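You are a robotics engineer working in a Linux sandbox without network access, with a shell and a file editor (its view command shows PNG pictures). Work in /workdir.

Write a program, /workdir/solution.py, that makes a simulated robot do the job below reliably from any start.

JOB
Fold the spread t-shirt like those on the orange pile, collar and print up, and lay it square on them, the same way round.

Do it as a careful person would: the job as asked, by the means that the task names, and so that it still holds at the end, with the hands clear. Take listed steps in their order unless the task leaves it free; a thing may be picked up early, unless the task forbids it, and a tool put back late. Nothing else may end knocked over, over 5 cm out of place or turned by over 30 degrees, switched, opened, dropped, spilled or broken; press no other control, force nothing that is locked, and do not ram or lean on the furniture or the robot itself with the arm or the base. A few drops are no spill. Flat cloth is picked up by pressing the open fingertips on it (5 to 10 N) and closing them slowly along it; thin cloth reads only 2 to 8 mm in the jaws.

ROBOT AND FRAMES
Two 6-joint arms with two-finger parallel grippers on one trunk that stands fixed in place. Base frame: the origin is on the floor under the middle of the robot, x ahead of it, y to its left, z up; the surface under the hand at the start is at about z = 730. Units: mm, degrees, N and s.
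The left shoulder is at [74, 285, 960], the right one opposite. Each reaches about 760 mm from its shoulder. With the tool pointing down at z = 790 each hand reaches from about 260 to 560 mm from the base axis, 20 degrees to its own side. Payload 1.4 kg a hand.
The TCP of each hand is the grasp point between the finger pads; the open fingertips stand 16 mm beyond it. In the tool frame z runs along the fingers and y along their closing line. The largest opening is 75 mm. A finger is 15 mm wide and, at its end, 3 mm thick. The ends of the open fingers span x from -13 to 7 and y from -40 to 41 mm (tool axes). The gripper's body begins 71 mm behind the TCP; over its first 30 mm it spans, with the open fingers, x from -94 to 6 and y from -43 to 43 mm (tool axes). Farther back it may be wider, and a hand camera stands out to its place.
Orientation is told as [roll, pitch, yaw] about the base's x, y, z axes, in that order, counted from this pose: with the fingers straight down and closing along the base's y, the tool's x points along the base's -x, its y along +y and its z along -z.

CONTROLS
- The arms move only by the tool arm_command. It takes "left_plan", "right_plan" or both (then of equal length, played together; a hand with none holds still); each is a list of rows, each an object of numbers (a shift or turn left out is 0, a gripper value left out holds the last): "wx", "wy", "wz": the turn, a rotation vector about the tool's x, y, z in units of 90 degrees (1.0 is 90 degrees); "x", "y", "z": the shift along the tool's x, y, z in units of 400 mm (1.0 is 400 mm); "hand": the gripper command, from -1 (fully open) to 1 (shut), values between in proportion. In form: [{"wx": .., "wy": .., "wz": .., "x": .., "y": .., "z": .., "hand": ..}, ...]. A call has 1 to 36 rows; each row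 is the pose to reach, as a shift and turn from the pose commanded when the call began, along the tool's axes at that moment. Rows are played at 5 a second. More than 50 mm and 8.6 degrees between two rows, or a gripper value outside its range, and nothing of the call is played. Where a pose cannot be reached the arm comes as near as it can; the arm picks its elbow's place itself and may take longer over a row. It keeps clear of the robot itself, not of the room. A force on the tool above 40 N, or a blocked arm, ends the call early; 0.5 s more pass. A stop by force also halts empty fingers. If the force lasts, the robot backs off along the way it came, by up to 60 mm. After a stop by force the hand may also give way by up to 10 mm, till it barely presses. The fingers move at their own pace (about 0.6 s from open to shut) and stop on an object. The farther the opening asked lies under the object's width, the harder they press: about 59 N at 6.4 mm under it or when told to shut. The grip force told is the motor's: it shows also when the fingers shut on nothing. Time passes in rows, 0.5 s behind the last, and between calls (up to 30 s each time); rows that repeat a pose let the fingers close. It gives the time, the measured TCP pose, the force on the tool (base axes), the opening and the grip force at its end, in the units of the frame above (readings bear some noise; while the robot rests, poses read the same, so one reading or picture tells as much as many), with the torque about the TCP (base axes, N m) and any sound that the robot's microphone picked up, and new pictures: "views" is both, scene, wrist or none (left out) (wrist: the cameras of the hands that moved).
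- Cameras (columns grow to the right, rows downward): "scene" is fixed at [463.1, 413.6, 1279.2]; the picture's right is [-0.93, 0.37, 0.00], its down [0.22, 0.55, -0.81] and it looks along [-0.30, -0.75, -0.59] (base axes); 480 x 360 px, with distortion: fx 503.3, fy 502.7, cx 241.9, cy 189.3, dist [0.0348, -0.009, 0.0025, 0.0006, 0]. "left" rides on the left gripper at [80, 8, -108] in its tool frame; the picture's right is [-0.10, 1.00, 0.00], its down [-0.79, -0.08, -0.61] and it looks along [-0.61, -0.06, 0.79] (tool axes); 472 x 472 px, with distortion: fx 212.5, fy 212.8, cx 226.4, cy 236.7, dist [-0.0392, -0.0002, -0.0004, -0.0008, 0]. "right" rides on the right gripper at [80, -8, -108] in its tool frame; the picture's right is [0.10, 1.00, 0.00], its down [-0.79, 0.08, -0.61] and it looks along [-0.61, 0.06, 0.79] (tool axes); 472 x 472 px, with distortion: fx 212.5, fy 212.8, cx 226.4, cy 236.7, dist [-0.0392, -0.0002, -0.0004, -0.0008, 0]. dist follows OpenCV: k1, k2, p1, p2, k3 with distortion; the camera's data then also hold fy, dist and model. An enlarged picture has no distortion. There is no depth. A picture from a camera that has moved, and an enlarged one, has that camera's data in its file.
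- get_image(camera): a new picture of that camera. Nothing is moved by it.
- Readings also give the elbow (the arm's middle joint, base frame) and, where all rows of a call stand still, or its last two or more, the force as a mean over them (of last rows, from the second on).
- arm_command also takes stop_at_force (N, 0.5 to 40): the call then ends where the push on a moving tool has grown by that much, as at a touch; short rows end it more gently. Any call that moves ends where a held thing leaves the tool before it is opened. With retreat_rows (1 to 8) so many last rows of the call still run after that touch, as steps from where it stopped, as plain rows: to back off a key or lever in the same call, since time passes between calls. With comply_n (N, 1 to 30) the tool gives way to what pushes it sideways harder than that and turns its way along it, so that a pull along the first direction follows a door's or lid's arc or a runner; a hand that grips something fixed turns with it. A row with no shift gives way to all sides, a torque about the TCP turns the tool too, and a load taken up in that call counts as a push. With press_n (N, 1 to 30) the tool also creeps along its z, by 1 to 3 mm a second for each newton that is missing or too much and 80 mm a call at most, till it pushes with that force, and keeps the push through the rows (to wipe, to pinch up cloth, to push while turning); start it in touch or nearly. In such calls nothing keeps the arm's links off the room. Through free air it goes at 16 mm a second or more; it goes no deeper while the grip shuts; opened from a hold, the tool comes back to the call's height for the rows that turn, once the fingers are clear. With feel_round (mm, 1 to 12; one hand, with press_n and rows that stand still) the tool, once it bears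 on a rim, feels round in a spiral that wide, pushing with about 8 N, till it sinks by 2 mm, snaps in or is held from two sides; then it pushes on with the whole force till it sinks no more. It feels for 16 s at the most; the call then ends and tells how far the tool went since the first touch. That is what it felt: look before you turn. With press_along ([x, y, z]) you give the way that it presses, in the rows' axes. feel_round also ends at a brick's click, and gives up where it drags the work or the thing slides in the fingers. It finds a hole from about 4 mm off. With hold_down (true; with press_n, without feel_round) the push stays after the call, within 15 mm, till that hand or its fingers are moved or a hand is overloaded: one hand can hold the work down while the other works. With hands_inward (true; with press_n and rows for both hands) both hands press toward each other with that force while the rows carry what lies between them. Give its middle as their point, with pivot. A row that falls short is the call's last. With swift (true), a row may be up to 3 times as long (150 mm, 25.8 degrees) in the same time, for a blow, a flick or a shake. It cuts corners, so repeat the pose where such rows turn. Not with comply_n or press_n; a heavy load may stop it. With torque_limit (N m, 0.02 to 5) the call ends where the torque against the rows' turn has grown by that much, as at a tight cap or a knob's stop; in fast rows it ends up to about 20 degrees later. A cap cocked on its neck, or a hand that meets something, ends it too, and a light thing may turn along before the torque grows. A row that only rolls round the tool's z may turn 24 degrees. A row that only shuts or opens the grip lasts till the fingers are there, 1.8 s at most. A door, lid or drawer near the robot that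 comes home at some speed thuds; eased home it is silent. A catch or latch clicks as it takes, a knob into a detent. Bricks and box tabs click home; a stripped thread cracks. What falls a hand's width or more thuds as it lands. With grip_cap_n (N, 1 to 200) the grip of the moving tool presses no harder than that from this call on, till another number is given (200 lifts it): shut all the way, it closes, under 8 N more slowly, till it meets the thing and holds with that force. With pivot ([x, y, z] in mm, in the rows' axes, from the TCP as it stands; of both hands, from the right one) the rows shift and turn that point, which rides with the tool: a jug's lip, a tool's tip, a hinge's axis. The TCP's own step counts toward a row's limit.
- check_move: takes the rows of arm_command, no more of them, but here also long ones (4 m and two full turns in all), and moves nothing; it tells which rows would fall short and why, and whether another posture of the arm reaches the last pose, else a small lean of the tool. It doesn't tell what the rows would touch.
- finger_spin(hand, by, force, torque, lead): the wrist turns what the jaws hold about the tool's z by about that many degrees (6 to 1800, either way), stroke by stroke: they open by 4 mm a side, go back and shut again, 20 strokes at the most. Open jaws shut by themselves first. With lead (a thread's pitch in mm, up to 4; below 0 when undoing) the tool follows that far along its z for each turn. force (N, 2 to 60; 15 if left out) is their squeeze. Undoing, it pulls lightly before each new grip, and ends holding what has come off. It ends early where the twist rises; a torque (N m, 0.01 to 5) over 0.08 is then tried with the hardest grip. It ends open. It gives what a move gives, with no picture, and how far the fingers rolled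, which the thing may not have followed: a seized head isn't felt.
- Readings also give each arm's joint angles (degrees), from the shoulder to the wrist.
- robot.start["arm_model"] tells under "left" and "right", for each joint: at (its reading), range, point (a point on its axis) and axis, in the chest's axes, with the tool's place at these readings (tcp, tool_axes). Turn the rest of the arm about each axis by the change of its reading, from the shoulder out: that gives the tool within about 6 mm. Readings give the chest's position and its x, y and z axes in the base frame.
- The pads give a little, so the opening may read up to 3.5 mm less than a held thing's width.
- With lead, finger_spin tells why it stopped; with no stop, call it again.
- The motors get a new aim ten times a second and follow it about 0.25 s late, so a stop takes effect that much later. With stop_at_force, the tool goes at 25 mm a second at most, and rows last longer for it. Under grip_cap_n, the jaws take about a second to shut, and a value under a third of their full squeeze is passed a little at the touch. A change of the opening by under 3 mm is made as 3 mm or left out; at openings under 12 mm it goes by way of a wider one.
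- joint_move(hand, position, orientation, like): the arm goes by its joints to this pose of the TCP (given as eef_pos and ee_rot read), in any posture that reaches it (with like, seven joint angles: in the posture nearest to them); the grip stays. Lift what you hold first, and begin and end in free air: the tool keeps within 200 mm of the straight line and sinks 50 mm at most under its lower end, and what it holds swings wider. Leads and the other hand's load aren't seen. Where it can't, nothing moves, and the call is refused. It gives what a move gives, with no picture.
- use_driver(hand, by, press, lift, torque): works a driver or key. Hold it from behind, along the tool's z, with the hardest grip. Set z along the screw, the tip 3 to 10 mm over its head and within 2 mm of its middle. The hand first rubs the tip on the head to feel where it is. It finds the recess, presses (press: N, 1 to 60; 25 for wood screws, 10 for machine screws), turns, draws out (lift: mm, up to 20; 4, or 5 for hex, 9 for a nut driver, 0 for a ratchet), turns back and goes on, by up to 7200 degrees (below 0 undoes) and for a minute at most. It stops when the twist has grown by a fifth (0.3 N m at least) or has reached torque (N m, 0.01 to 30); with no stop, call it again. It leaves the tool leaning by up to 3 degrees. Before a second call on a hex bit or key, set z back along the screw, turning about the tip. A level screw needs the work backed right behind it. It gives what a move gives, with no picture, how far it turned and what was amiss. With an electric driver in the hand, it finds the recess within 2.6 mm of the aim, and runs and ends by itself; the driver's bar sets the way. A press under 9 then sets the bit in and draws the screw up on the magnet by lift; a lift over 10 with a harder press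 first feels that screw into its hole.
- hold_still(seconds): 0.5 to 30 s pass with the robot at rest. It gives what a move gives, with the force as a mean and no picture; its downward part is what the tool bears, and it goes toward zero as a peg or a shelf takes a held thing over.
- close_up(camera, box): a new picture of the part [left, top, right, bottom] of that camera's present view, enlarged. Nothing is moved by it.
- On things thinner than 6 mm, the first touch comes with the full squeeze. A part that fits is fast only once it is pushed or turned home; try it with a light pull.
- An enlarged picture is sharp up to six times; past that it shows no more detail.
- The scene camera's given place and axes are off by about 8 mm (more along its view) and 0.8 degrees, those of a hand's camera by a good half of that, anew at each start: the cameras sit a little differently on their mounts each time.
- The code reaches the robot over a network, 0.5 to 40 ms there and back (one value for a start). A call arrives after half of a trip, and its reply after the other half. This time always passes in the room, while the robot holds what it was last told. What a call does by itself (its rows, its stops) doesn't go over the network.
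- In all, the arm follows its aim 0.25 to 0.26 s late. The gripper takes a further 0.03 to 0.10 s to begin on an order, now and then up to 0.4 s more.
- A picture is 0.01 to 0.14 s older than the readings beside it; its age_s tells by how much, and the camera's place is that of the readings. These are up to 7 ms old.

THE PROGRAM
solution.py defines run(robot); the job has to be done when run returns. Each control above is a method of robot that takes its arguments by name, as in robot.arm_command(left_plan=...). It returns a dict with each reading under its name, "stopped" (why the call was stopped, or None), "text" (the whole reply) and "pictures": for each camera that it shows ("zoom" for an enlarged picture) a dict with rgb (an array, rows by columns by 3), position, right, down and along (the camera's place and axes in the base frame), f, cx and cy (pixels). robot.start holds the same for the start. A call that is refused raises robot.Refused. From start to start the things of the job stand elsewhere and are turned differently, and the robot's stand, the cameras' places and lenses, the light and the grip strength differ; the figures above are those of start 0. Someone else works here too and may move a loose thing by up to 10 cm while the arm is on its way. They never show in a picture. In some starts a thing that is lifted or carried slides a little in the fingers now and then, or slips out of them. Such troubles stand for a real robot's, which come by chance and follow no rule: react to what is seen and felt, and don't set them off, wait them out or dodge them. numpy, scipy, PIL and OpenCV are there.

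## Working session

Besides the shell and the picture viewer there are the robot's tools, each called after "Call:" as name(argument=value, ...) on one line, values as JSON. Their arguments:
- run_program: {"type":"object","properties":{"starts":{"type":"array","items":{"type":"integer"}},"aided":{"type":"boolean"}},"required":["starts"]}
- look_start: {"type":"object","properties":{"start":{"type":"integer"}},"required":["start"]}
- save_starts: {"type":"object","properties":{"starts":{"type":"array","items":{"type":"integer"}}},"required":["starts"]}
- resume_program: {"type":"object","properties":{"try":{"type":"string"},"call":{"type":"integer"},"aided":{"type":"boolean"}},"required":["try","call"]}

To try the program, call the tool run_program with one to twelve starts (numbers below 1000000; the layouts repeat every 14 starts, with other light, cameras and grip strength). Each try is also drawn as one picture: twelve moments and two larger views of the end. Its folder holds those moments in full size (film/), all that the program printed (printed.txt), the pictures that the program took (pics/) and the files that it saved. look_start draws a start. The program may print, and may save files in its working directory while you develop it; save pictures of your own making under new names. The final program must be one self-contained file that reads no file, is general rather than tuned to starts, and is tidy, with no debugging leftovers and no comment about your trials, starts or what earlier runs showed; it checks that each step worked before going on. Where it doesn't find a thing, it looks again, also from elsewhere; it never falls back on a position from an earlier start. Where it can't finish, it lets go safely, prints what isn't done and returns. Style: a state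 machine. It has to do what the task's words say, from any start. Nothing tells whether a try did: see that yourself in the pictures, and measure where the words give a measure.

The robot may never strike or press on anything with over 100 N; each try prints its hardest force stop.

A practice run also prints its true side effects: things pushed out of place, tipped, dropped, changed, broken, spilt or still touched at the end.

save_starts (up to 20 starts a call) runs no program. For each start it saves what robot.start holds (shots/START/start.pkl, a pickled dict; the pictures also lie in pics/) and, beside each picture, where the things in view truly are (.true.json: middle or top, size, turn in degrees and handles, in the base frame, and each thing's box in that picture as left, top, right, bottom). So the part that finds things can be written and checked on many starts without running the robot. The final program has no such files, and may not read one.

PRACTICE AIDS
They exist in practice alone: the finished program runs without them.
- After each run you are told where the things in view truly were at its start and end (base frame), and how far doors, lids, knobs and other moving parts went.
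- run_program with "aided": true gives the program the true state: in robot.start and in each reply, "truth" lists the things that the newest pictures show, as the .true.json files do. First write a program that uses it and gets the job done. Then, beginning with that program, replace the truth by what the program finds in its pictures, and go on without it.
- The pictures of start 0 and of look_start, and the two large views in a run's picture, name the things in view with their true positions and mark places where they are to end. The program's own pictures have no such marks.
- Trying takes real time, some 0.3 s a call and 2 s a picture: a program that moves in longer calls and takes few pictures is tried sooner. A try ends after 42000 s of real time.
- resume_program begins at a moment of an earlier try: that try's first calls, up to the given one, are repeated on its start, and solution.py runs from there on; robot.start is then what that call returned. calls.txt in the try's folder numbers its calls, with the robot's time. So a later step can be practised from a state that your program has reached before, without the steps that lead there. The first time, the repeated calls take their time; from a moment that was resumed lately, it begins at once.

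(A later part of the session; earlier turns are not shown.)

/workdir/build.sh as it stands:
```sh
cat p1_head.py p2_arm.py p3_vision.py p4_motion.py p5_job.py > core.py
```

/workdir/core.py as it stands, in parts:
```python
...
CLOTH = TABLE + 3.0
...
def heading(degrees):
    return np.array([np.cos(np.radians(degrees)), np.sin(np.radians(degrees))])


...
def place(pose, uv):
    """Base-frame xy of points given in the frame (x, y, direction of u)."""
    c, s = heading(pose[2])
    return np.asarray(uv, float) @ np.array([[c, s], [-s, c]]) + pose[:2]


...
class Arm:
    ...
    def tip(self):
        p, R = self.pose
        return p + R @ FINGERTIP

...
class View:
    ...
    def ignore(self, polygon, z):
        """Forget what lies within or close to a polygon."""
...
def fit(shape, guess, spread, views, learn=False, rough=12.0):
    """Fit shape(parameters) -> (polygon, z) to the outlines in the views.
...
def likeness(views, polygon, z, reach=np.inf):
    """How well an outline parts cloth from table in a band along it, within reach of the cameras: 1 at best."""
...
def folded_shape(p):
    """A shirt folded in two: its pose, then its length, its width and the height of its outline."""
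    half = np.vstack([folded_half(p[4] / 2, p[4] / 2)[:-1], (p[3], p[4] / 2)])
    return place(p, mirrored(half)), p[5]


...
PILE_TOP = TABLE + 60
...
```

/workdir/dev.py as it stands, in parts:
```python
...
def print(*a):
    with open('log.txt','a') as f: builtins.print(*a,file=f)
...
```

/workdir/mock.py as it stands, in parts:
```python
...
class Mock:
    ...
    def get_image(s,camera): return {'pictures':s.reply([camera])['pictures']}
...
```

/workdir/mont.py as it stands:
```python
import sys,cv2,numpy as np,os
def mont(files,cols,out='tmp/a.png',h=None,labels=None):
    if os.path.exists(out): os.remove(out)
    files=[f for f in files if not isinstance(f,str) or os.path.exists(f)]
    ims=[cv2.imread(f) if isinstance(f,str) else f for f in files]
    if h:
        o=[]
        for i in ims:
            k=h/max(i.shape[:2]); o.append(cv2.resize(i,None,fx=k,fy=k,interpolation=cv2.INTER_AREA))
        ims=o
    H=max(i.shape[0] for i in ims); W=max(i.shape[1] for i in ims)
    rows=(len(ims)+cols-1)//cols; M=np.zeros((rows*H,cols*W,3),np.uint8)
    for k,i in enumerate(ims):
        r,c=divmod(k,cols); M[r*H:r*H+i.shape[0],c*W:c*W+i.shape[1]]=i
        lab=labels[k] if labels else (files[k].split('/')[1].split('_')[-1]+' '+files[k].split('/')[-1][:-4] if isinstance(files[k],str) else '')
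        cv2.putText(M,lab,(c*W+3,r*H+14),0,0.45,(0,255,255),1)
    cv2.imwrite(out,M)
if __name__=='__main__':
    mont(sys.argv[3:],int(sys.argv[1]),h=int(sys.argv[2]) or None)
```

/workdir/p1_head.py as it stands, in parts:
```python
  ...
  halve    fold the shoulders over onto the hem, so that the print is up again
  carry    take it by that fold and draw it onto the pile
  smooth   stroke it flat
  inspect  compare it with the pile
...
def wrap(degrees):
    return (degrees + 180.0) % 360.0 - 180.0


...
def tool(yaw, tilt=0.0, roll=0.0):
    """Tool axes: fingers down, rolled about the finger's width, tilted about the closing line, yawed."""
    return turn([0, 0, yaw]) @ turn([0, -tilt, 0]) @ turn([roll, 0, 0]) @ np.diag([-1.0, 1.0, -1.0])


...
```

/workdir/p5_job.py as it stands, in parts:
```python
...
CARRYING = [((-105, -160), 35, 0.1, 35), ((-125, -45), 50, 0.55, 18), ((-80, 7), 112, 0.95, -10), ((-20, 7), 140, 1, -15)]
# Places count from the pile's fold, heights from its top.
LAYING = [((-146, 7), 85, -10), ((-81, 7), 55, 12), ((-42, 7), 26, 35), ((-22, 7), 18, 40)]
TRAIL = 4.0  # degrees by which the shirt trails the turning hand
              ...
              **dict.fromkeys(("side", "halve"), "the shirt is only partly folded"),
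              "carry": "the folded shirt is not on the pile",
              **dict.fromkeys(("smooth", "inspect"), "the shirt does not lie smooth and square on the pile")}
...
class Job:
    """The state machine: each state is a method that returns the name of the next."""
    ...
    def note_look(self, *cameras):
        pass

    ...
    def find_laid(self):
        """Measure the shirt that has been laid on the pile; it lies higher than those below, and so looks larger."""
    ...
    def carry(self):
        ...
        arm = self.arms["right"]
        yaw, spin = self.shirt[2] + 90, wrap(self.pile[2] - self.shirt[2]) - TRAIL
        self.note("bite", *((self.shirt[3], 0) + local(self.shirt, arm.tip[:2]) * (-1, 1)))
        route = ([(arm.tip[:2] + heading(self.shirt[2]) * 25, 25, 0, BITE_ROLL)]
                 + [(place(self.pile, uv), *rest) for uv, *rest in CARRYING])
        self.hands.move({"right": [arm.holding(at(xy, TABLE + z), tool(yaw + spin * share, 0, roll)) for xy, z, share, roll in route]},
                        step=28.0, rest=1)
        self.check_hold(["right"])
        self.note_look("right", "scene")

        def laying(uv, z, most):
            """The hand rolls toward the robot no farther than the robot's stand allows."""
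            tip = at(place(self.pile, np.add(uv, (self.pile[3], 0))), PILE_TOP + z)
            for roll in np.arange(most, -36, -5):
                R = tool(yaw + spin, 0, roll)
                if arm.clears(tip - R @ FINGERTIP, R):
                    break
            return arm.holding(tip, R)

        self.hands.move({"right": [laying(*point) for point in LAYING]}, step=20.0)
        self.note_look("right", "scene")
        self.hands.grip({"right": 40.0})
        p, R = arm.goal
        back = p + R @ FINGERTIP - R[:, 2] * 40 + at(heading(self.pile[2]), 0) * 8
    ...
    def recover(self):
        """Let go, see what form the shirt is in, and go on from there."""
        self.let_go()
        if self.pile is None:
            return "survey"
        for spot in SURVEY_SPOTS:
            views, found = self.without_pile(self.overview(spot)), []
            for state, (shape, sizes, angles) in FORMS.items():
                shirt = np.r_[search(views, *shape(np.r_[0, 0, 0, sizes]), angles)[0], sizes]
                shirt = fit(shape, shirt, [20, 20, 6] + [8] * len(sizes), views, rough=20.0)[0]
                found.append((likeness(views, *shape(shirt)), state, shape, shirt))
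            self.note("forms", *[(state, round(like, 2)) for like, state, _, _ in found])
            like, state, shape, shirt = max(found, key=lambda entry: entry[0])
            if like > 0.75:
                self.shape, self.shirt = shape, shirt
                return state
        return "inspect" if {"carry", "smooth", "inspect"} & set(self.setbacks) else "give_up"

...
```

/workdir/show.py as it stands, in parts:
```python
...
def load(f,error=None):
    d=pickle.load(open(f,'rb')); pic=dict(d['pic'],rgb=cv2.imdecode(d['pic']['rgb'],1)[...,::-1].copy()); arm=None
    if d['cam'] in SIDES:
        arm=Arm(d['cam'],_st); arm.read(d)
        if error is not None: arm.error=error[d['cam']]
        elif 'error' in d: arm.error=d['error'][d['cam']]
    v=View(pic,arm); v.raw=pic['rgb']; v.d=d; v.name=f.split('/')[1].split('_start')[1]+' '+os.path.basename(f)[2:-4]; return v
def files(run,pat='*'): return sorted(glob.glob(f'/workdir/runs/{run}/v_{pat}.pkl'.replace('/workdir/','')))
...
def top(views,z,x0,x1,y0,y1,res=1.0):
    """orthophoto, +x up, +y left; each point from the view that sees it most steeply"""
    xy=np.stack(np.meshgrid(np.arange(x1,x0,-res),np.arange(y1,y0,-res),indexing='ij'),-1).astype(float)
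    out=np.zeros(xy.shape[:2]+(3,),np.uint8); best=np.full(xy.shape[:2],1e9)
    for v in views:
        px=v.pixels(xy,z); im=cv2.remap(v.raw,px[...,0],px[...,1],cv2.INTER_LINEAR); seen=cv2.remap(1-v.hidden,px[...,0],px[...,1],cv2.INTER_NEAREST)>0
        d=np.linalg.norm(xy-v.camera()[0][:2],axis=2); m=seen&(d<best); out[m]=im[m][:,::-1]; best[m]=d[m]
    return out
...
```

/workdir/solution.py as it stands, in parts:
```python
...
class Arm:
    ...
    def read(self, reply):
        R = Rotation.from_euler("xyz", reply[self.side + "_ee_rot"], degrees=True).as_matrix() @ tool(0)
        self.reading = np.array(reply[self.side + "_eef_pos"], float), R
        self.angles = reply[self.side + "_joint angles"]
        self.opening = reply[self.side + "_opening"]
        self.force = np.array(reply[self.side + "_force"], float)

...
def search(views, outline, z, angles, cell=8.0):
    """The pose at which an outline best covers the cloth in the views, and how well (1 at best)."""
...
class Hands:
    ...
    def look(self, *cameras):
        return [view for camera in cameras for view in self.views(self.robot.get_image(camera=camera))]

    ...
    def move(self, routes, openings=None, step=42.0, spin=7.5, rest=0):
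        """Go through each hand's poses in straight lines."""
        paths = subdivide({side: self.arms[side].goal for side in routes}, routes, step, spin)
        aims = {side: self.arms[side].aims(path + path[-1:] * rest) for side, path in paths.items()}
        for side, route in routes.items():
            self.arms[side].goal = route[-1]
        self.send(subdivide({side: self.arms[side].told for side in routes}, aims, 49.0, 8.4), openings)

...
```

```bash
cd /workdir && cp p5_job.py tmp/p5_043.py && python - <<'EOF'
s=open('p5_job.py').read()
s=s.replace('''        self.note_look("right", "scene")

        def laying(uv, z, most):
''','''        self.note_look("right", "scene")
        return "lay"

    def lay(self):
        arm = self.arms["right"]

        def laying(uv, z, most):
''')
s=s.replace("R = tool(yaw + spin, 0, roll)\n                if arm.clears","R = tool(self.pile[2] + 90 - TRAIL, 0, roll)\n                if arm.clears")
s=s.replace('''              "carry": "the folded shirt is not on the pile",''','''              **dict.fromkeys(("carry", "lay"), "the folded shirt is not on the pile"),''')
s=s.replace('''{"carry", "smooth", "inspect"}''','''{"carry", "lay", "smooth", "inspect"}''')
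open('p5_job.py','w').write(s)
s=open('p1_head.py').read()
s=s.replace("  carry    take it by that fold and draw it onto the pile\n","  carry    take it by that fold and bring it round to the pile's collar end\n  lay      draw it onto the pile and let go\n")
open('p1_head.py','w').write(s)
EOF
sh build.sh; for s in 113 119 122; do sed -n '/> bite/,/== smooth/p' runs/038_start$s/log.txt | grep '#' | head -2 | cut -c1-100; grep -n "" runs/038_start$s/calls.txt | sed -n '1p'; done; sed -n '131,138p' runs/038_start122/calls.txt | cut -c1-150
cat > tmp/sol_lay.py <<'EOF'
"""Resume just before the laying of an aided try; laying variants by run number."""
import sys; sys.path.insert(0,'/workdir')
import os,re,glob,pickle,importlib,numpy as np,wrap,core
def run(robot):
    import layvar; importlib.reload(layvar)
    n,start=map(int,re.search(r'(\d+)_start(\d+)',os.path.basename(os.getcwd())).groups()); src=f'/workdir/runs/{layvar.SOURCE}_start{start}'
    core.Job.note=lambda self,*a: wrap.log('  >',*a); core.Job.note_look=lambda self,*c: self.hands.look(*c)
    job=pickle.loads(pickle.load(open(glob.glob(src+'/state_*_smooth.pkl')[0],'rb'))[2]); spy=wrap.Spy(robot); spy.job=job; job.hands.robot=spy; spy.state='lay'
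    L=open(src+'/log.txt').read(); k=int(re.search(r'#(\d+)',L[L.index('> bite'):]).group(1))
    t=[t for t in pickle.load(open(src+'/trace.pkl','rb')) if t['n']==k][0]; arm=job.arms['right']; arm.read(robot.start); arm.told,arm.goal=t['told'],t['goal']; arm.lag[:]=0
    core.LAYING=layvar.V[n]; wrap.log('variant',core.LAYING,'pile',job.pile); move=job.hands.move
    def stepwise(routes,*a,**kw):
        if len(routes.get('right',()))<4: return move(routes,*a,**kw)
        for pose in routes['right']:
            move({'right':[pose]},*a,**kw); T=spy.get_image(camera='right')['truth']; wrap.log('      P',[t['centre'] for t in T if 'size' in t])
    if n in layvar.STEPWISE: job.hands.move=stepwise
    job.lay(); spy.state='smooth'; job.find_laid()
EOF
cat > layvar.py <<'EOF'
SOURCE='038'
OLD=[((-146,7),85,5),((-81,7),55,15),((-42,7),26,35),((-22,7),18,40)]
HIGH=[((-146,7),92,-10),((-84,7),85,5),((-50,7),55,22),((-32,7),28,35),((-20,7),18,40)]
V={44:OLD,45:HIGH}
STEPWISE={44}
EOF
cp tmp/sol_lay.py solution.py
```

```text
  #134 t156.9 r2912 r tip[524,-383,865] err[-2,1,-5] told[-4,-4,10] F[6,-2,1] op 4.6/8 
  #137 t160.1 r3033 r tip[333,-381,805] err[-5,2,-3] told[4,-2,6] F[2,-1,-1] op 4.4/8 
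1:1 1.4 s arm_command
  #133 t156.2 r2938 r tip[440,-374,867] err[3,-1,-3] told[-3,-4,5] F[4,-1,0] op 4.6/7 
  #136 t159.4 r3053 r tip[253,-377,807] err[4,0,-1] told[-6,0,-1] F[-2,1,0] op 4.6/8 
1:1 1.6 s arm_command
  #133 t153.0 r2817 r tip[485,-517,865] err[-1,1,-5] told[-1,-5,15] F[2,-2,-1] op 4.3/11 
  #136 t156.2 r2937 r tip[297,-520,809] err[-1,2,2] told[-1,-1,-1] F[1,0,2] op 4.3/11 
1:1 1.8 s arm_command
131 146.2 s arm_command
132 146.2 s get_image
133 153.0 s arm_command
134 153.0 s get_image
135 153.0 s get_image
136 156.2 s arm_command
137 156.2 s get_image
138 156.2 s get_image
```

Call:
resume_program(try="038_start122", call=135, aided=true)

```text
start 122: the program ran to its end; ended at 167 s after 16 calls; force stops 0; side effects: none; picture: runs/044_start122/film.png
truly, at the start (base frame, mm): orange t-shirt middle [481.0, -89.0, 732.0], its own corners (two of the hem, then the upper outer ends) [[695.0, -227.0, 732.0], [677.0, 73.0, 732.0], [366.0, 134.0, 733.0], [394.0, -325.0, 733.0]], the middle of its top edge [301.0, -100.0, 732.0], 100% lying open; folded orange t-shirt middle [362.0, -521.0, 781.0], turned -90.0 degrees; folded orange t-shirt middle [368.0, -523.0, 760.0], turned -89.0 degrees; folded orange t-shirt middle [362.0, -518.0, 740.0], turned -91.0 degrees
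truly, at the end (base frame, mm): orange t-shirt middle [358.0, -524.0, 804.0], its own corners (two of the hem, then the upper outer ends) [[439.0, -504.0, 799.0], [451.0, -553.0, 796.0], [400.0, -491.0, 803.0], [360.0, -525.0, 795.0]], the middle of its top edge [440.0, -538.0, 815.0], 27% lying open; folded orange t-shirt middle [344.0, -522.0, 781.0], turned -89.0 degrees; folded orange t-shirt middle [362.0, -518.0, 740.0], turned -91.0 degrees
```

Call:
resume_program(try="038_start122", call=135, aided=true)

```text
start 122: the program ran to its end; ended at 165 s after 9 calls; force stops 0; side effects: none; picture: runs/045_start122/film.png
truly, at the start (base frame, mm): orange t-shirt middle [481.0, -89.0, 732.0], its own corners (two of the hem, then the upper outer ends) [[695.0, -227.0, 732.0], [677.0, 73.0, 732.0], [366.0, 134.0, 733.0], [394.0, -325.0, 733.0]], the middle of its top edge [301.0, -100.0, 732.0], 100% lying open; folded orange t-shirt middle [362.0, -521.0, 781.0], turned -90.0 degrees; folded orange t-shirt middle [368.0, -523.0, 760.0], turned -89.0 degrees; folded orange t-shirt middle [362.0, -518.0, 740.0], turned -91.0 degrees
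truly, at the end (base frame, mm): orange t-shirt middle [352.0, -520.0, 804.0], its own corners (two of the hem, then the upper outer ends) [[434.0, -502.0, 799.0], [445.0, -551.0, 799.0], [395.0, -487.0, 804.0], [354.0, -521.0, 796.0]], the middle of its top edge [429.0, -541.0, 820.0], 27% lying open; folded orange t-shirt middle [362.0, -518.0, 740.0], turned -91.0 degrees
```

```bash
cd /workdir && cp tmp/sol_043.py solution.py; for r in 044 045; do echo "--- $r"; cut -c1-170 runs/${r}_start122/log.txt; done
```

```text
--- 044
      T mid [ 491 -522  791] top 883 neck [ 541 -541  755] hem [ 536 -498  544 -554] slv [ 505 -487  485 -523]
variant [((-146, 7), 85, 5), ((-81, 7), 55, 15), ((-42, 7), 26, 35), ((-22, 7), 18, 40)] pile [ 466.1 -511.4 -178.8  190.4  164.4  785.8]
  #1 t154.4 r15 r tip[422,-517,873] err[0,2,-2] told[0,-3,7] F[4,-3,0] op 4.3/12 
      T mid [ 452 -522  807] top 892 neck [ 512 -540  749] hem [ 500 -495  505 -552] slv [ 482 -489  451 -523]
      P [[362.0, -521.0, 781.0], [368.0, -523.0, 760.0], [362.0, -518.0, 740.0]]
  #3 t155.8 r36 r tip[354,-516,842] err[-2,4,-3] told[2,-5,6] F[3,-2,0] op 4.3/12 
      T mid [ 406 -521  808] top 863 neck [ 490 -537  790] hem [ 478 -499  487 -552] slv [ 449 -489  406 -522]
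      P [[344.0, -522.0, 781.0], [368.0, -523.0, 760.0], [362.0, -518.0, 740.0]]
  #5 t156.9 r58 r tip[311,-515,810] err[-6,6,-6] told[6,-7,9] F[2,-2,-2] op 4.3/11 
      T mid [ 370 -521  804] top 836 neck [ 452 -540  817] hem [ 452 -504  461 -554] slv [ 413 -489  372 -522]
      P [[344.0, -522.0, 781.0], [368.0, -523.0, 760.0], [362.0, -518.0, 740.0]]
  #7 t157.8 r77 r tip[297,-522,810] err[-1,0,2] told[0,1,-1] F[1,-1,1] op 4.3/11 
      T mid [ 357 -525  804] top 836 neck [ 439 -540  817] hem [ 439 -504  451 -553] slv [ 400 -491  359 -525]
      P [[344.0, -522.0, 781.0], [368.0, -523.0, 760.0], [362.0, -518.0, 740.0]]
  #11 t158.9 r94 r tip[299,-523,811] err[1,-1,3] told[-2,2,-2] F[1,0,2] op 40.4/0 
  #12 t161.0 r97 r tip[266,-524,929] err[1,-3,0] told[-1,2,9] F[1,0,-1] op 40.4/0 
  #13 t164.5 r102 r tip[368,-496,995] err[0,1,-1] told[0,-2,-2] F[-6,2,-2] op 75.0/0 
  #15 t166.9 r106 r tip[388,-537,928] err[-2,0,0] told[4,-4,-5] F[-4,4,-2] op 75.0/0 
  > laid [-4.7  6.   2.1  5.9  9.6 30.4] 43.51 0.98
--- 045
      T mid [ 491 -522  791] top 883 neck [ 541 -541  755] hem [ 536 -498  544 -554] slv [ 505 -487  485 -523]
variant [((-146, 7), 92, -10), ((-84, 7), 85, 5), ((-50, 7), 55, 22), ((-32, 7), 28, 35), ((-20, 7), 18, 40)] pile [ 466.1 -511.4 -178.8  190.4  164.4  785.8]
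  #1 t156.4 r58 r tip[291,-515,803] err[-4,6,-4] told[1,-2,-3] F[1,0,2] op 4.3/11 
      T mid [ 352 -520  804] top 841 neck [ 428 -543  820] hem [ 433 -502  445 -551] slv [ 395 -487  354 -521]
  #4 t157.4 r80 r tip[295,-520,806] err[-1,2,-2] told[-2,2,-5] F[0,0,2] op 40.4/0 
      T mid [ 352 -520  804] top 837 neck [ 429 -541  820] hem [ 434 -502  445 -551] slv [ 395 -487  354 -521]
  #5 t159.5 r85 r tip[264,-524,929] err[2,-2,0] told[-2,1,9] F[2,0,-2] op 40.4/0 
  #6 t163.0 r91 r tip[368,-496,994] err[0,1,-2] told[0,-2,-2] F[-6,2,-3] op 75.0/0 
  #8 t165.4 r97 r tip[387,-537,927] err[-2,1,-1] told[4,-4,-4] F[-4,5,-2] op 75.0/0 
  > laid [-7.1  5.1 -0.9 -6.   8.2 30.4] 37.69 0.99
```

```bash
cd /workdir && cat > t44.py <<'EOF'
# resumed laying tries: pile's top shirt and the two end views
from show import *
ims=[];lab=[]
for d in sys.argv[1:]:
    fs=files(d,'*_right')+files(d,'*_scene'); P=[[t['centre'] for t in pickle.load(open(f,'rb')).get('truth',[]) if 'size' in t and t['centre'][2]>775] for f in sorted(fs)]
    S=[t for t in pickle.load(open(files(d,'*smooth_right')[-1],'rb'))['truth'] if 'neck' in t][0]
    print(d,[p[0][:2] for p in P if p],'corners',np.array(S['corners'])[:,:2].tolist(),'top',S['top_z'])
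    for f in files(d,'*smooth_right')[-2:]: ims.append(cv2.resize(load(f).raw[:280,90:370,::-1],(320,320),interpolation=cv2.INTER_CUBIC)); lab.append(d)
mont(ims,4,labels=lab)
EOF
python t44.py 044_start122 045_start122
```

```text
044_start122 [[362.0, -521.0], [362.0, -521.0], [344.0, -522.0], [344.0, -522.0], [344.0, -522.0], [344.0, -522.0], [344.0, -522.0], [344.0, -522.0], [344.0, -522.0]] corners [[289.0, -609.0], [453.0, -610.0], [451.0, -448.0], [275.0, -437.0]] top 835.0
045_start122 [[362.0, -521.0], [362.0, -521.0], [362.0, -521.0], [362.0, -521.0]] corners [[283.0, -602.0], [445.0, -609.0], [447.0, -446.0], [271.0, -431.0]] top 837.0
```

View /workdir/tmp/a.png

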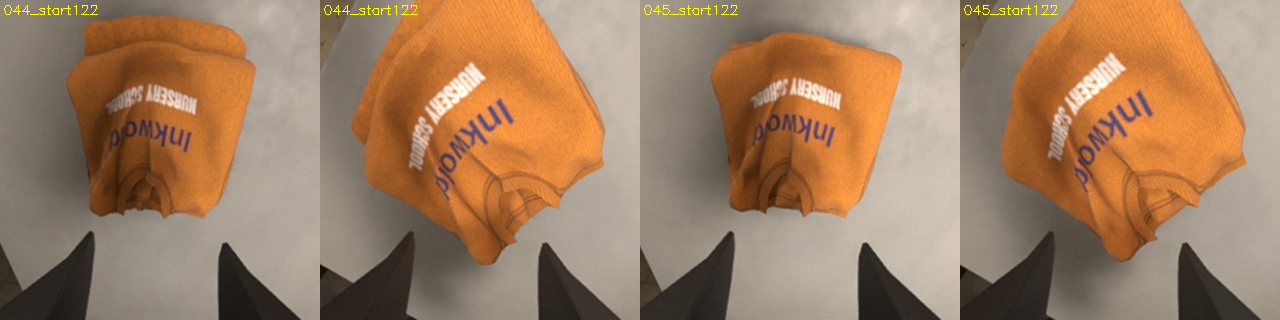

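```bash
cd /workdir && cat > layvar.py <<'EOF'
SOURCE='038'
OLD=[((-146,7),85,5),((-81,7),55,15),((-42,7),26,35),((-22,7),18,40)]
HIGH=[((-146,7),92,-10),((-84,7),85,5),((-50,7),55,22),((-32,7),28,35),((-20,7),18,40)]
V={44:OLD,45:HIGH,46:HIGH,47:OLD}
STEPWISE={44}
EOF
cp tmp/sol_lay.py solution.py
```

```text
(no output)
```

Call:
resume_program(try="038_start119", call=135, aided=true)

```text
start 119: the program ran to its end; ended at 169 s after 9 calls; force stops 0; side effects: none; picture: runs/046_start119/film.png
truly, at the start (base frame, mm): orange t-shirt middle [429.0, 78.0, 732.0], its own corners (two of the hem, then the upper outer ends) [[627.0, -81.0, 732.0], [641.0, 219.0, 732.0], [338.0, 312.0, 733.0], [318.0, -148.0, 733.0]], the middle of its top edge [249.0, 86.0, 732.0], 100% lying open; folded orange t-shirt middle [312.0, -371.0, 781.0], turned -90.0 degrees; folded orange t-shirt middle [318.0, -373.0, 760.0], turned -89.0 degrees; folded orange t-shirt middle [312.0, -368.0, 740.0], turned -91.0 degrees
truly, at the end (base frame, mm): orange t-shirt middle [307.0, -373.0, 803.0], its own corners (two of the hem, then the upper outer ends) [[412.0, -346.0, 804.0], [409.0, -405.0, 798.0], [338.0, -337.0, 812.0], [293.0, -378.0, 796.0]], the middle of its top edge [386.0, -366.0, 800.0], 28% lying open; folded orange t-shirt middle [312.0, -371.0, 781.0], turned -90.0 degrees; folded orange t-shirt middle [318.0, -373.0, 760.0], turned -89.0 degrees; folded orange t-shirt middle [312.0, -368.0, 740.0], turned -91.0 degrees
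```

Call:
resume_program(try="038_start119", call=135, aided=true)

```text
start 119: the program ran to its end; ended at 169 s after 9 calls; force stops 0; side effects: none; picture: runs/047_start119/film.png
truly, at the start (base frame, mm): orange t-shirt middle [429.0, 78.0, 732.0], its own corners (two of the hem, then the upper outer ends) [[627.0, -81.0, 732.0], [641.0, 219.0, 732.0], [338.0, 312.0, 733.0], [318.0, -148.0, 733.0]], the middle of its top edge [249.0, 86.0, 732.0], 100% lying open; folded orange t-shirt middle [312.0, -371.0, 781.0], turned -90.0 degrees; folded orange t-shirt middle [318.0, -373.0, 760.0], turned -89.0 degrees; folded orange t-shirt middle [312.0, -368.0, 740.0], turned -91.0 degrees
truly, at the end (base frame, mm): orange t-shirt middle [309.0, -374.0, 803.0], its own corners (two of the hem, then the upper outer ends) [[414.0, -349.0, 798.0], [408.0, -403.0, 794.0], [340.0, -338.0, 812.0], [295.0, -379.0, 796.0]], the middle of its top edge [388.0, -368.0, 801.0], 28% lying open; folded orange t-shirt middle [300.0, -372.0, 781.0], turned -90.0 degrees; folded orange t-shirt middle [318.0, -373.0, 760.0], turned -89.0 degrees; folded orange t-shirt middle [312.0, -368.0, 740.0], turned -91.0 degrees
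```

```bash
cd /workdir && cp tmp/sol_043.py solution.py; python t44.py 046_start119 047_start119; cut -c1-170 runs/046_start119/log.txt
```

```text
046_start119 [[312.0, -371.0], [312.0, -371.0], [312.0, -371.0], [312.0, -371.0], [312.0, -371.0]] corners [[234.0, -462.0], [409.0, -457.0], [413.0, -292.0], [218.0, -300.0]] top 835.0
047_start119 [[312.0, -371.0], [300.0, -372.0], [300.0, -372.0], [300.0, -372.0], [300.0, -372.0]] corners [[234.0, -461.0], [413.0, -454.0], [415.0, -296.0], [221.0, -301.0]] top 834.0
      T mid [ 441 -368  798] top 890 neck [ 473 -362  742] hem [ 499 -337  496 -393] slv [ 454 -329  427 -373]
variant [((-146, 7), 92, -10), ((-84, 7), 85, 5), ((-50, 7), 55, 22), ((-32, 7), 28, 35), ((-20, 7), 18, 40)] pile [ 416.1 -366.4 -178.9  190.1  162.4  786.2]
  #1 t159.9 r39 r tip[250,-376,807] err[3,1,-1] told[-5,-1,-1] F[-2,0,0] op 4.3/7 
      T mid [ 309 -373  804] top 838 neck [ 388 -366  800] hem [ 414 -346  411 -405] slv [ 340 -337  295 -378]
  #4 t161.0 r55 r tip[245,-376,806] err[-1,1,-2] told[0,-2,0] F[-3,0,-1] op 40.6/0 
      T mid [ 307 -373  803] top 835 neck [ 386 -366  800] hem [ 412 -346  409 -405] slv [ 338 -337  293 -378]
  #5 t163.2 r60 r tip[232,-381,936] err[1,-4,-2] told[-3,2,7] F[0,0,-2] op 40.6/0 
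  #6 t166.5 r64 r tip[327,-365,993] err[-2,0,-3] told[1,-2,1] F[-4,0,-1] op 74.9/0 
  #8 t168.9 r68 r tip[344,-397,923] err[0,-2,-4] told[-1,-1,-6] F[0,0,1] op 74.9/0 
  > laid [ 6.4  7.4  2.7  2.9  3.4 30.1] 35.59 1.0
```

View /workdir/tmp/a.png

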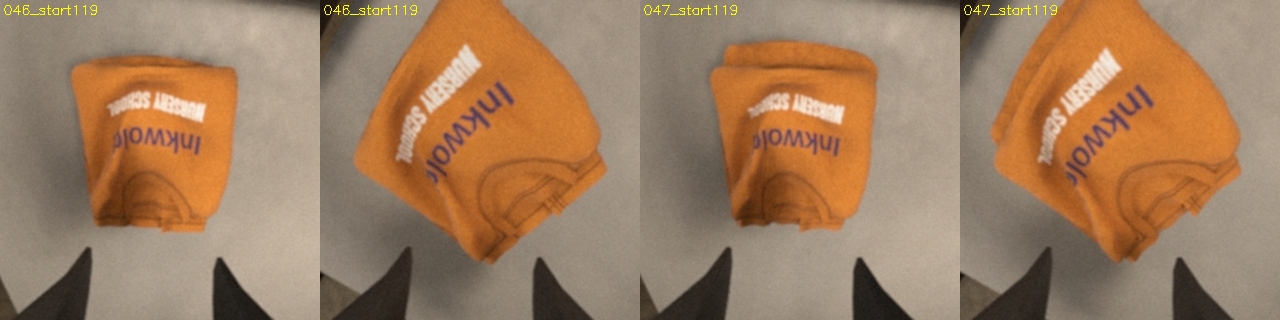

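```bash
cd /workdir && python - <<'EOF'
s=open('p5_job.py').read()
old="LAYING = [((-146, 7), 85, -10), ((-81, 7), 55, 12), ((-42, 7), 26, 35), ((-22, 7), 18, 40)]"
assert old in s
s=s.replace("# Places count from the pile's fold, heights from its top.\n"+old,
"# Places count from the pile's fold, heights from its top; the hand stays high until the shirt's end is over the edge.\nLAYING = [((-146, 7), 92, -10), ((-84, 7), 85, 5), ((-50, 7), 55, 22), ((-32, 7), 28, 35), ((-20, 7), 18, 40)]")
open('p5_job.py','w').write(s)
EOF
sh build.sh; grep -h TROUBLE runs/*/log.txt | sed 's/\[.*//' | sort | uniq -c | sort -rn; grep -l "has been moved" runs/*/log.txt; cat runs/025_start*/printed.txt runs/043_start*/printed.txt | grep -v "^Done"; python - <<'EOF'
from show import *
ims=[];lab=[]
for d in ['024_start30','024_start87','024_start88','024_start92','024_start94','024_start96','024_start91','024_start93']:
    f=files(d,'*carry_right'); k=[i for i,x in enumerate(f) if load(x).d['right_opening']<10][1]; ims.append(cv2.resize(load(f[k]).raw[...,::-1],(320,320),interpolation=cv2.INTER_AREA)); lab.append(d)
mont(ims,4,labels=lab)
EOF
```

```text
     14   > TROUBLE left hand out of reach, approached as far as the arm can
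     11   > TROUBLE the fingers did not catch the cloth
      5   > TROUBLE the shirt has been moved
      5   > TROUBLE right hand out of reach, approached as far as the arm can
      4   > TROUBLE the shirt lies out of reach
      1   > TROUBLE the cloth slipped from the fingers
      1   > TROUBLE stopped in row 5 (left hand): the held thing left the tool; the commanded pose is now the measured one
      1   > TROUBLE stopped in row 4 (left hand): the held thing left the tool; the commanded pose is now the measured one
runs/023_start30/log.txt
Not done neatly: the shirt lies on the pile, its size off by 27 mm and its edges by up to 16 mm
```

View /workdir/tmp/a.png

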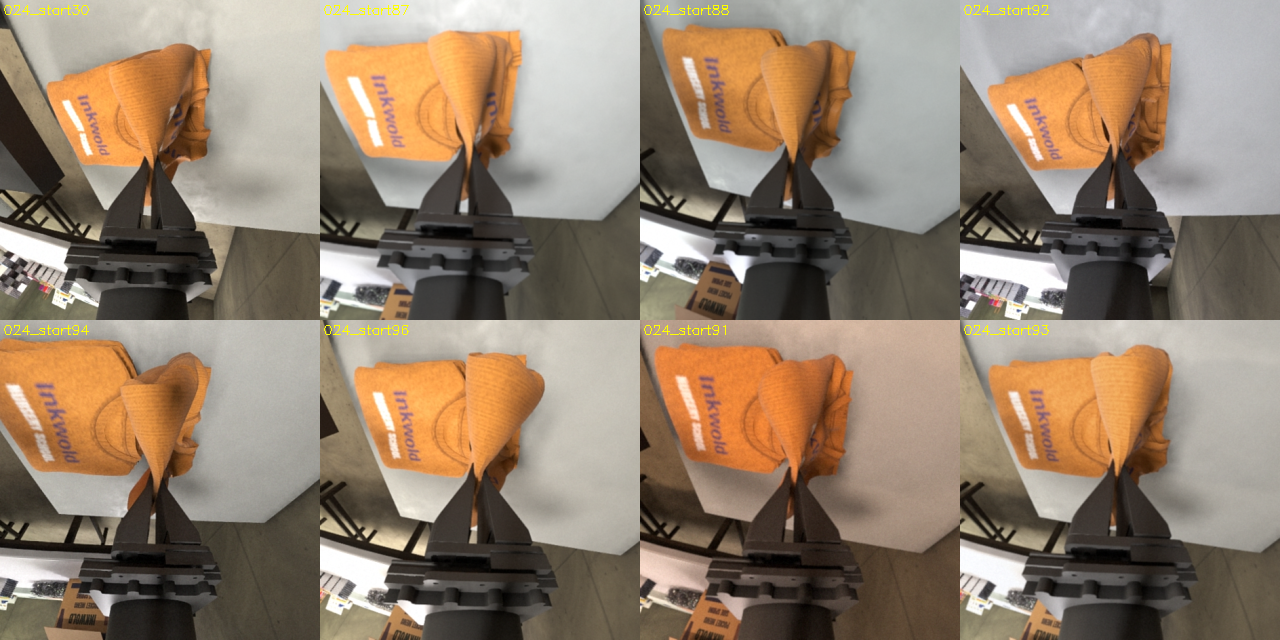

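```bash
cd /workdir && cat > t45.py <<'EOF'
# re-finding the pile from the carrying pose (offline, with made-up displacements)
from show import *
import re
rng=np.random.default_rng(0); HANGING=np.array([(-170,-110),(10,-110),(10,110),(-170,110)],float)
for run in sys.argv[1:]:
  for D in sorted(glob.glob(f'runs/{run}_start*'),key=lambda d:int(d.split('start')[1])):
    d=D[5:]; f=files(d,'*carry_right'); k=[x for x in f if pickle.load(open(x,'rb'))['right_opening']<10]
    if len(k)<2: continue
    pile=np.array(re.findall(r'> pile \[(.*?)\]',open(D+'/log.txt').read())[-1].split(),float); v=load(k[1]); tip=v.arm.tip
    for z in (CLOTH,PILE_TOP): v.ignore(place(np.r_[tip[:2],pile[2]],HANGING),z)
    out='%s like %.2f'%(d,likeness([v],*folded_shape(pile)))
    for r in (0,30,60,100):
        g=pile+np.r_[heading(rng.uniform(0,360))*r,rng.uniform(-8,8)*(r>0),0,0,0]; l=likeness([v],*folded_shape(g))
        pose=search([v],*folded_shape(np.r_[0,0,0,g[3:]]),g[2]+np.arange(-18,19,6))[0]
        p=fit(folded_shape,np.r_[pose,g[3:]],[20,20,10,1,1,1],[v],rough=20.)[0]
        out+=' | %d: %.2f %s'%(r,l,np.r_[place(p,(90,0))-place(pile,(90,0)),wrap(p[2]-pile[2])].round())
    print(out)
EOF
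python t45.py 024 023
```

```text
024_start30 like 0.98 | 0: 0.98 [8. 8. 2.] | 30: 0.67 [8. 8. 2.] | 60: 0.38 [8. 8. 2.] | 100: 0.02 [8. 8. 2.]
024_start87 like 0.98 | 0: 0.98 [9. 9. 2.] | 30: 0.83 [9. 9. 2.] | 60: 0.22 [ 9. 10.  2.] | 100: 0.18 [9. 9. 2.]
024_start88 like 1.00 | 0: 1.00 [4. 7. 2.] | 30: 0.49 [4. 7. 2.] | 60: 0.17 [4. 7. 2.] | 100: 0.03 [4. 7. 2.]
024_start89 like 1.00 | 0: 1.00 [9. 8. 2.] | 30: 0.66 [9. 8. 2.] | 60: 0.16 [9. 8. 2.] | 100: 0.03 [9. 8. 2.]
024_start90 like 1.00 | 0: 1.00 [11.  8.  2.] | 30: 0.61 [10.  8.  2.] | 60: 0.38 [11.  8.  2.] | 100: 0.15 [10.  8.  2.]
024_start91 like 1.00 | 0: 1.00 [10.  6.  2.] | 30: 0.63 [10.  6.  2.] | 60: 0.01 [10.  6.  2.] | 100: 0.10 [10.  6.  2.]
024_start92 like 0.98 | 0: 0.98 [7. 7. 2.] | 30: 0.76 [7. 7. 2.] | 60: 0.13 [7. 7. 2.] | 100: -0.14 [7. 7. 2.]
024_start93 like 1.00 | 0: 1.00 [ 9. 10.  2.] | 30: 0.38 [9. 9. 2.] | 60: -0.09 [ 9. 10.  2.] | 100: -0.18 [ 9. 10.  2.]
024_start94 like 1.00 | 0: 1.00 [8. 5. 3.] | 30: 0.67 [8. 5. 3.] | 60: 0.02 [8. 5. 3.] | 100: -0.16 [8. 5. 3.]
024_start95 like 0.99 | 0: 0.99 [9. 6. 3.] | 30: 0.61 [9. 6. 3.] | 60: 0.07 [9. 6. 3.] | 100: 0.09 [9. 6. 3.]
024_start96 like 1.00 | 0: 1.00 [7. 8. 2.] | 30: 0.51 [7. 8. 2.] | 60: 0.25 [7. 8. 2.] | 100: 0.08 [7. 8. 2.]
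024_start97 like 1.00 | 0: 1.00 [7. 7. 2.] | 30: 0.44 [7. 7. 2.] | 60: 0.48 [7. 7. 2.] | 100: 0.16 [7. 7. 2.]
023_start46 like 1.00 | 0: 1.00 [6. 9. 2.] | 30: 0.40 [6. 9. 2.] | 60: 0.33 [6. 9. 2.] | 100: 0.07 [6. 9. 2.]
023_start49 like 1.00 | 0: 1.00 [10.  7.  2.] | 30: 0.67 [10.  7.  2.] | 60: 0.57 [10.  7.  2.] | 100: -0.01 [10.  7.  2.]
023_start53 like 1.00 | 0: 1.00 [9. 8. 3.] | 30: 0.56 [9. 8. 3.] | 60: 0.48 [9. 8. 3.] | 100: 0.05 [9. 8. 3.]
023_start56 like 1.00 | 0: 1.00 [ 8. 12.  2.] | 30: 0.64 [ 8. 12.  2.] | 60: 0.14 [ 8. 12.  2.] | 100: 0.15 [ 8. 12.  2.]
023_start57 like 1.00 | 0: 1.00 [ 9. 10.  2.] | 30: 0.40 [ 9. 10.  2.] | 60: 0.24 [ 9. 10.  2.] | 100: 0.03 [ 8. 10.  2.]
023_start61 like 1.00 | 0: 1.00 [6. 9. 3.] | 30: 0.77 [6. 9. 3.] | 60: 0.19 [6. 9. 2.] | 100: 0.04 [6. 9. 3.]
023_start73 like 1.00 | 0: 1.00 [10.  6.  2.] | 30: 0.85 [10.  6.  2.] | 60: 0.19 [10.  6.  2.] | 100: 0.43 [9. 6. 2.]
023_start76 like 1.00 | 0: 1.00 [11.  8.  2.] | 30: 0.66 [9. 8. 2.] | 60: 0.57 [11.  8.  2.] | 100: 0.07 [11.  8.  2.]
023_start78 like 1.00 | 0: 1.00 [ 6. 10.  2.] | 30: 0.52 [ 6. 10.  2.] | 60: 0.34 [ 6. 10.  2.] | 100: 0.10 [ 6. 10.  2.]
023_start79 like 1.00 | 0: 1.00 [9. 9. 3.] | 30: 0.89 [9. 9. 3.] | 60: 0.01 [9. 9. 3.] | 100: 0.16 [9. 8. 3.]
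023_start80 like 0.98 | 0: 0.98 [ 9. 10.  3.] | 30: 0.46 [ 9. 11.  3.] | 60: 0.13 [ 9. 10.  3.] | 100: -0.10 [ 9. 11.  3.]
```

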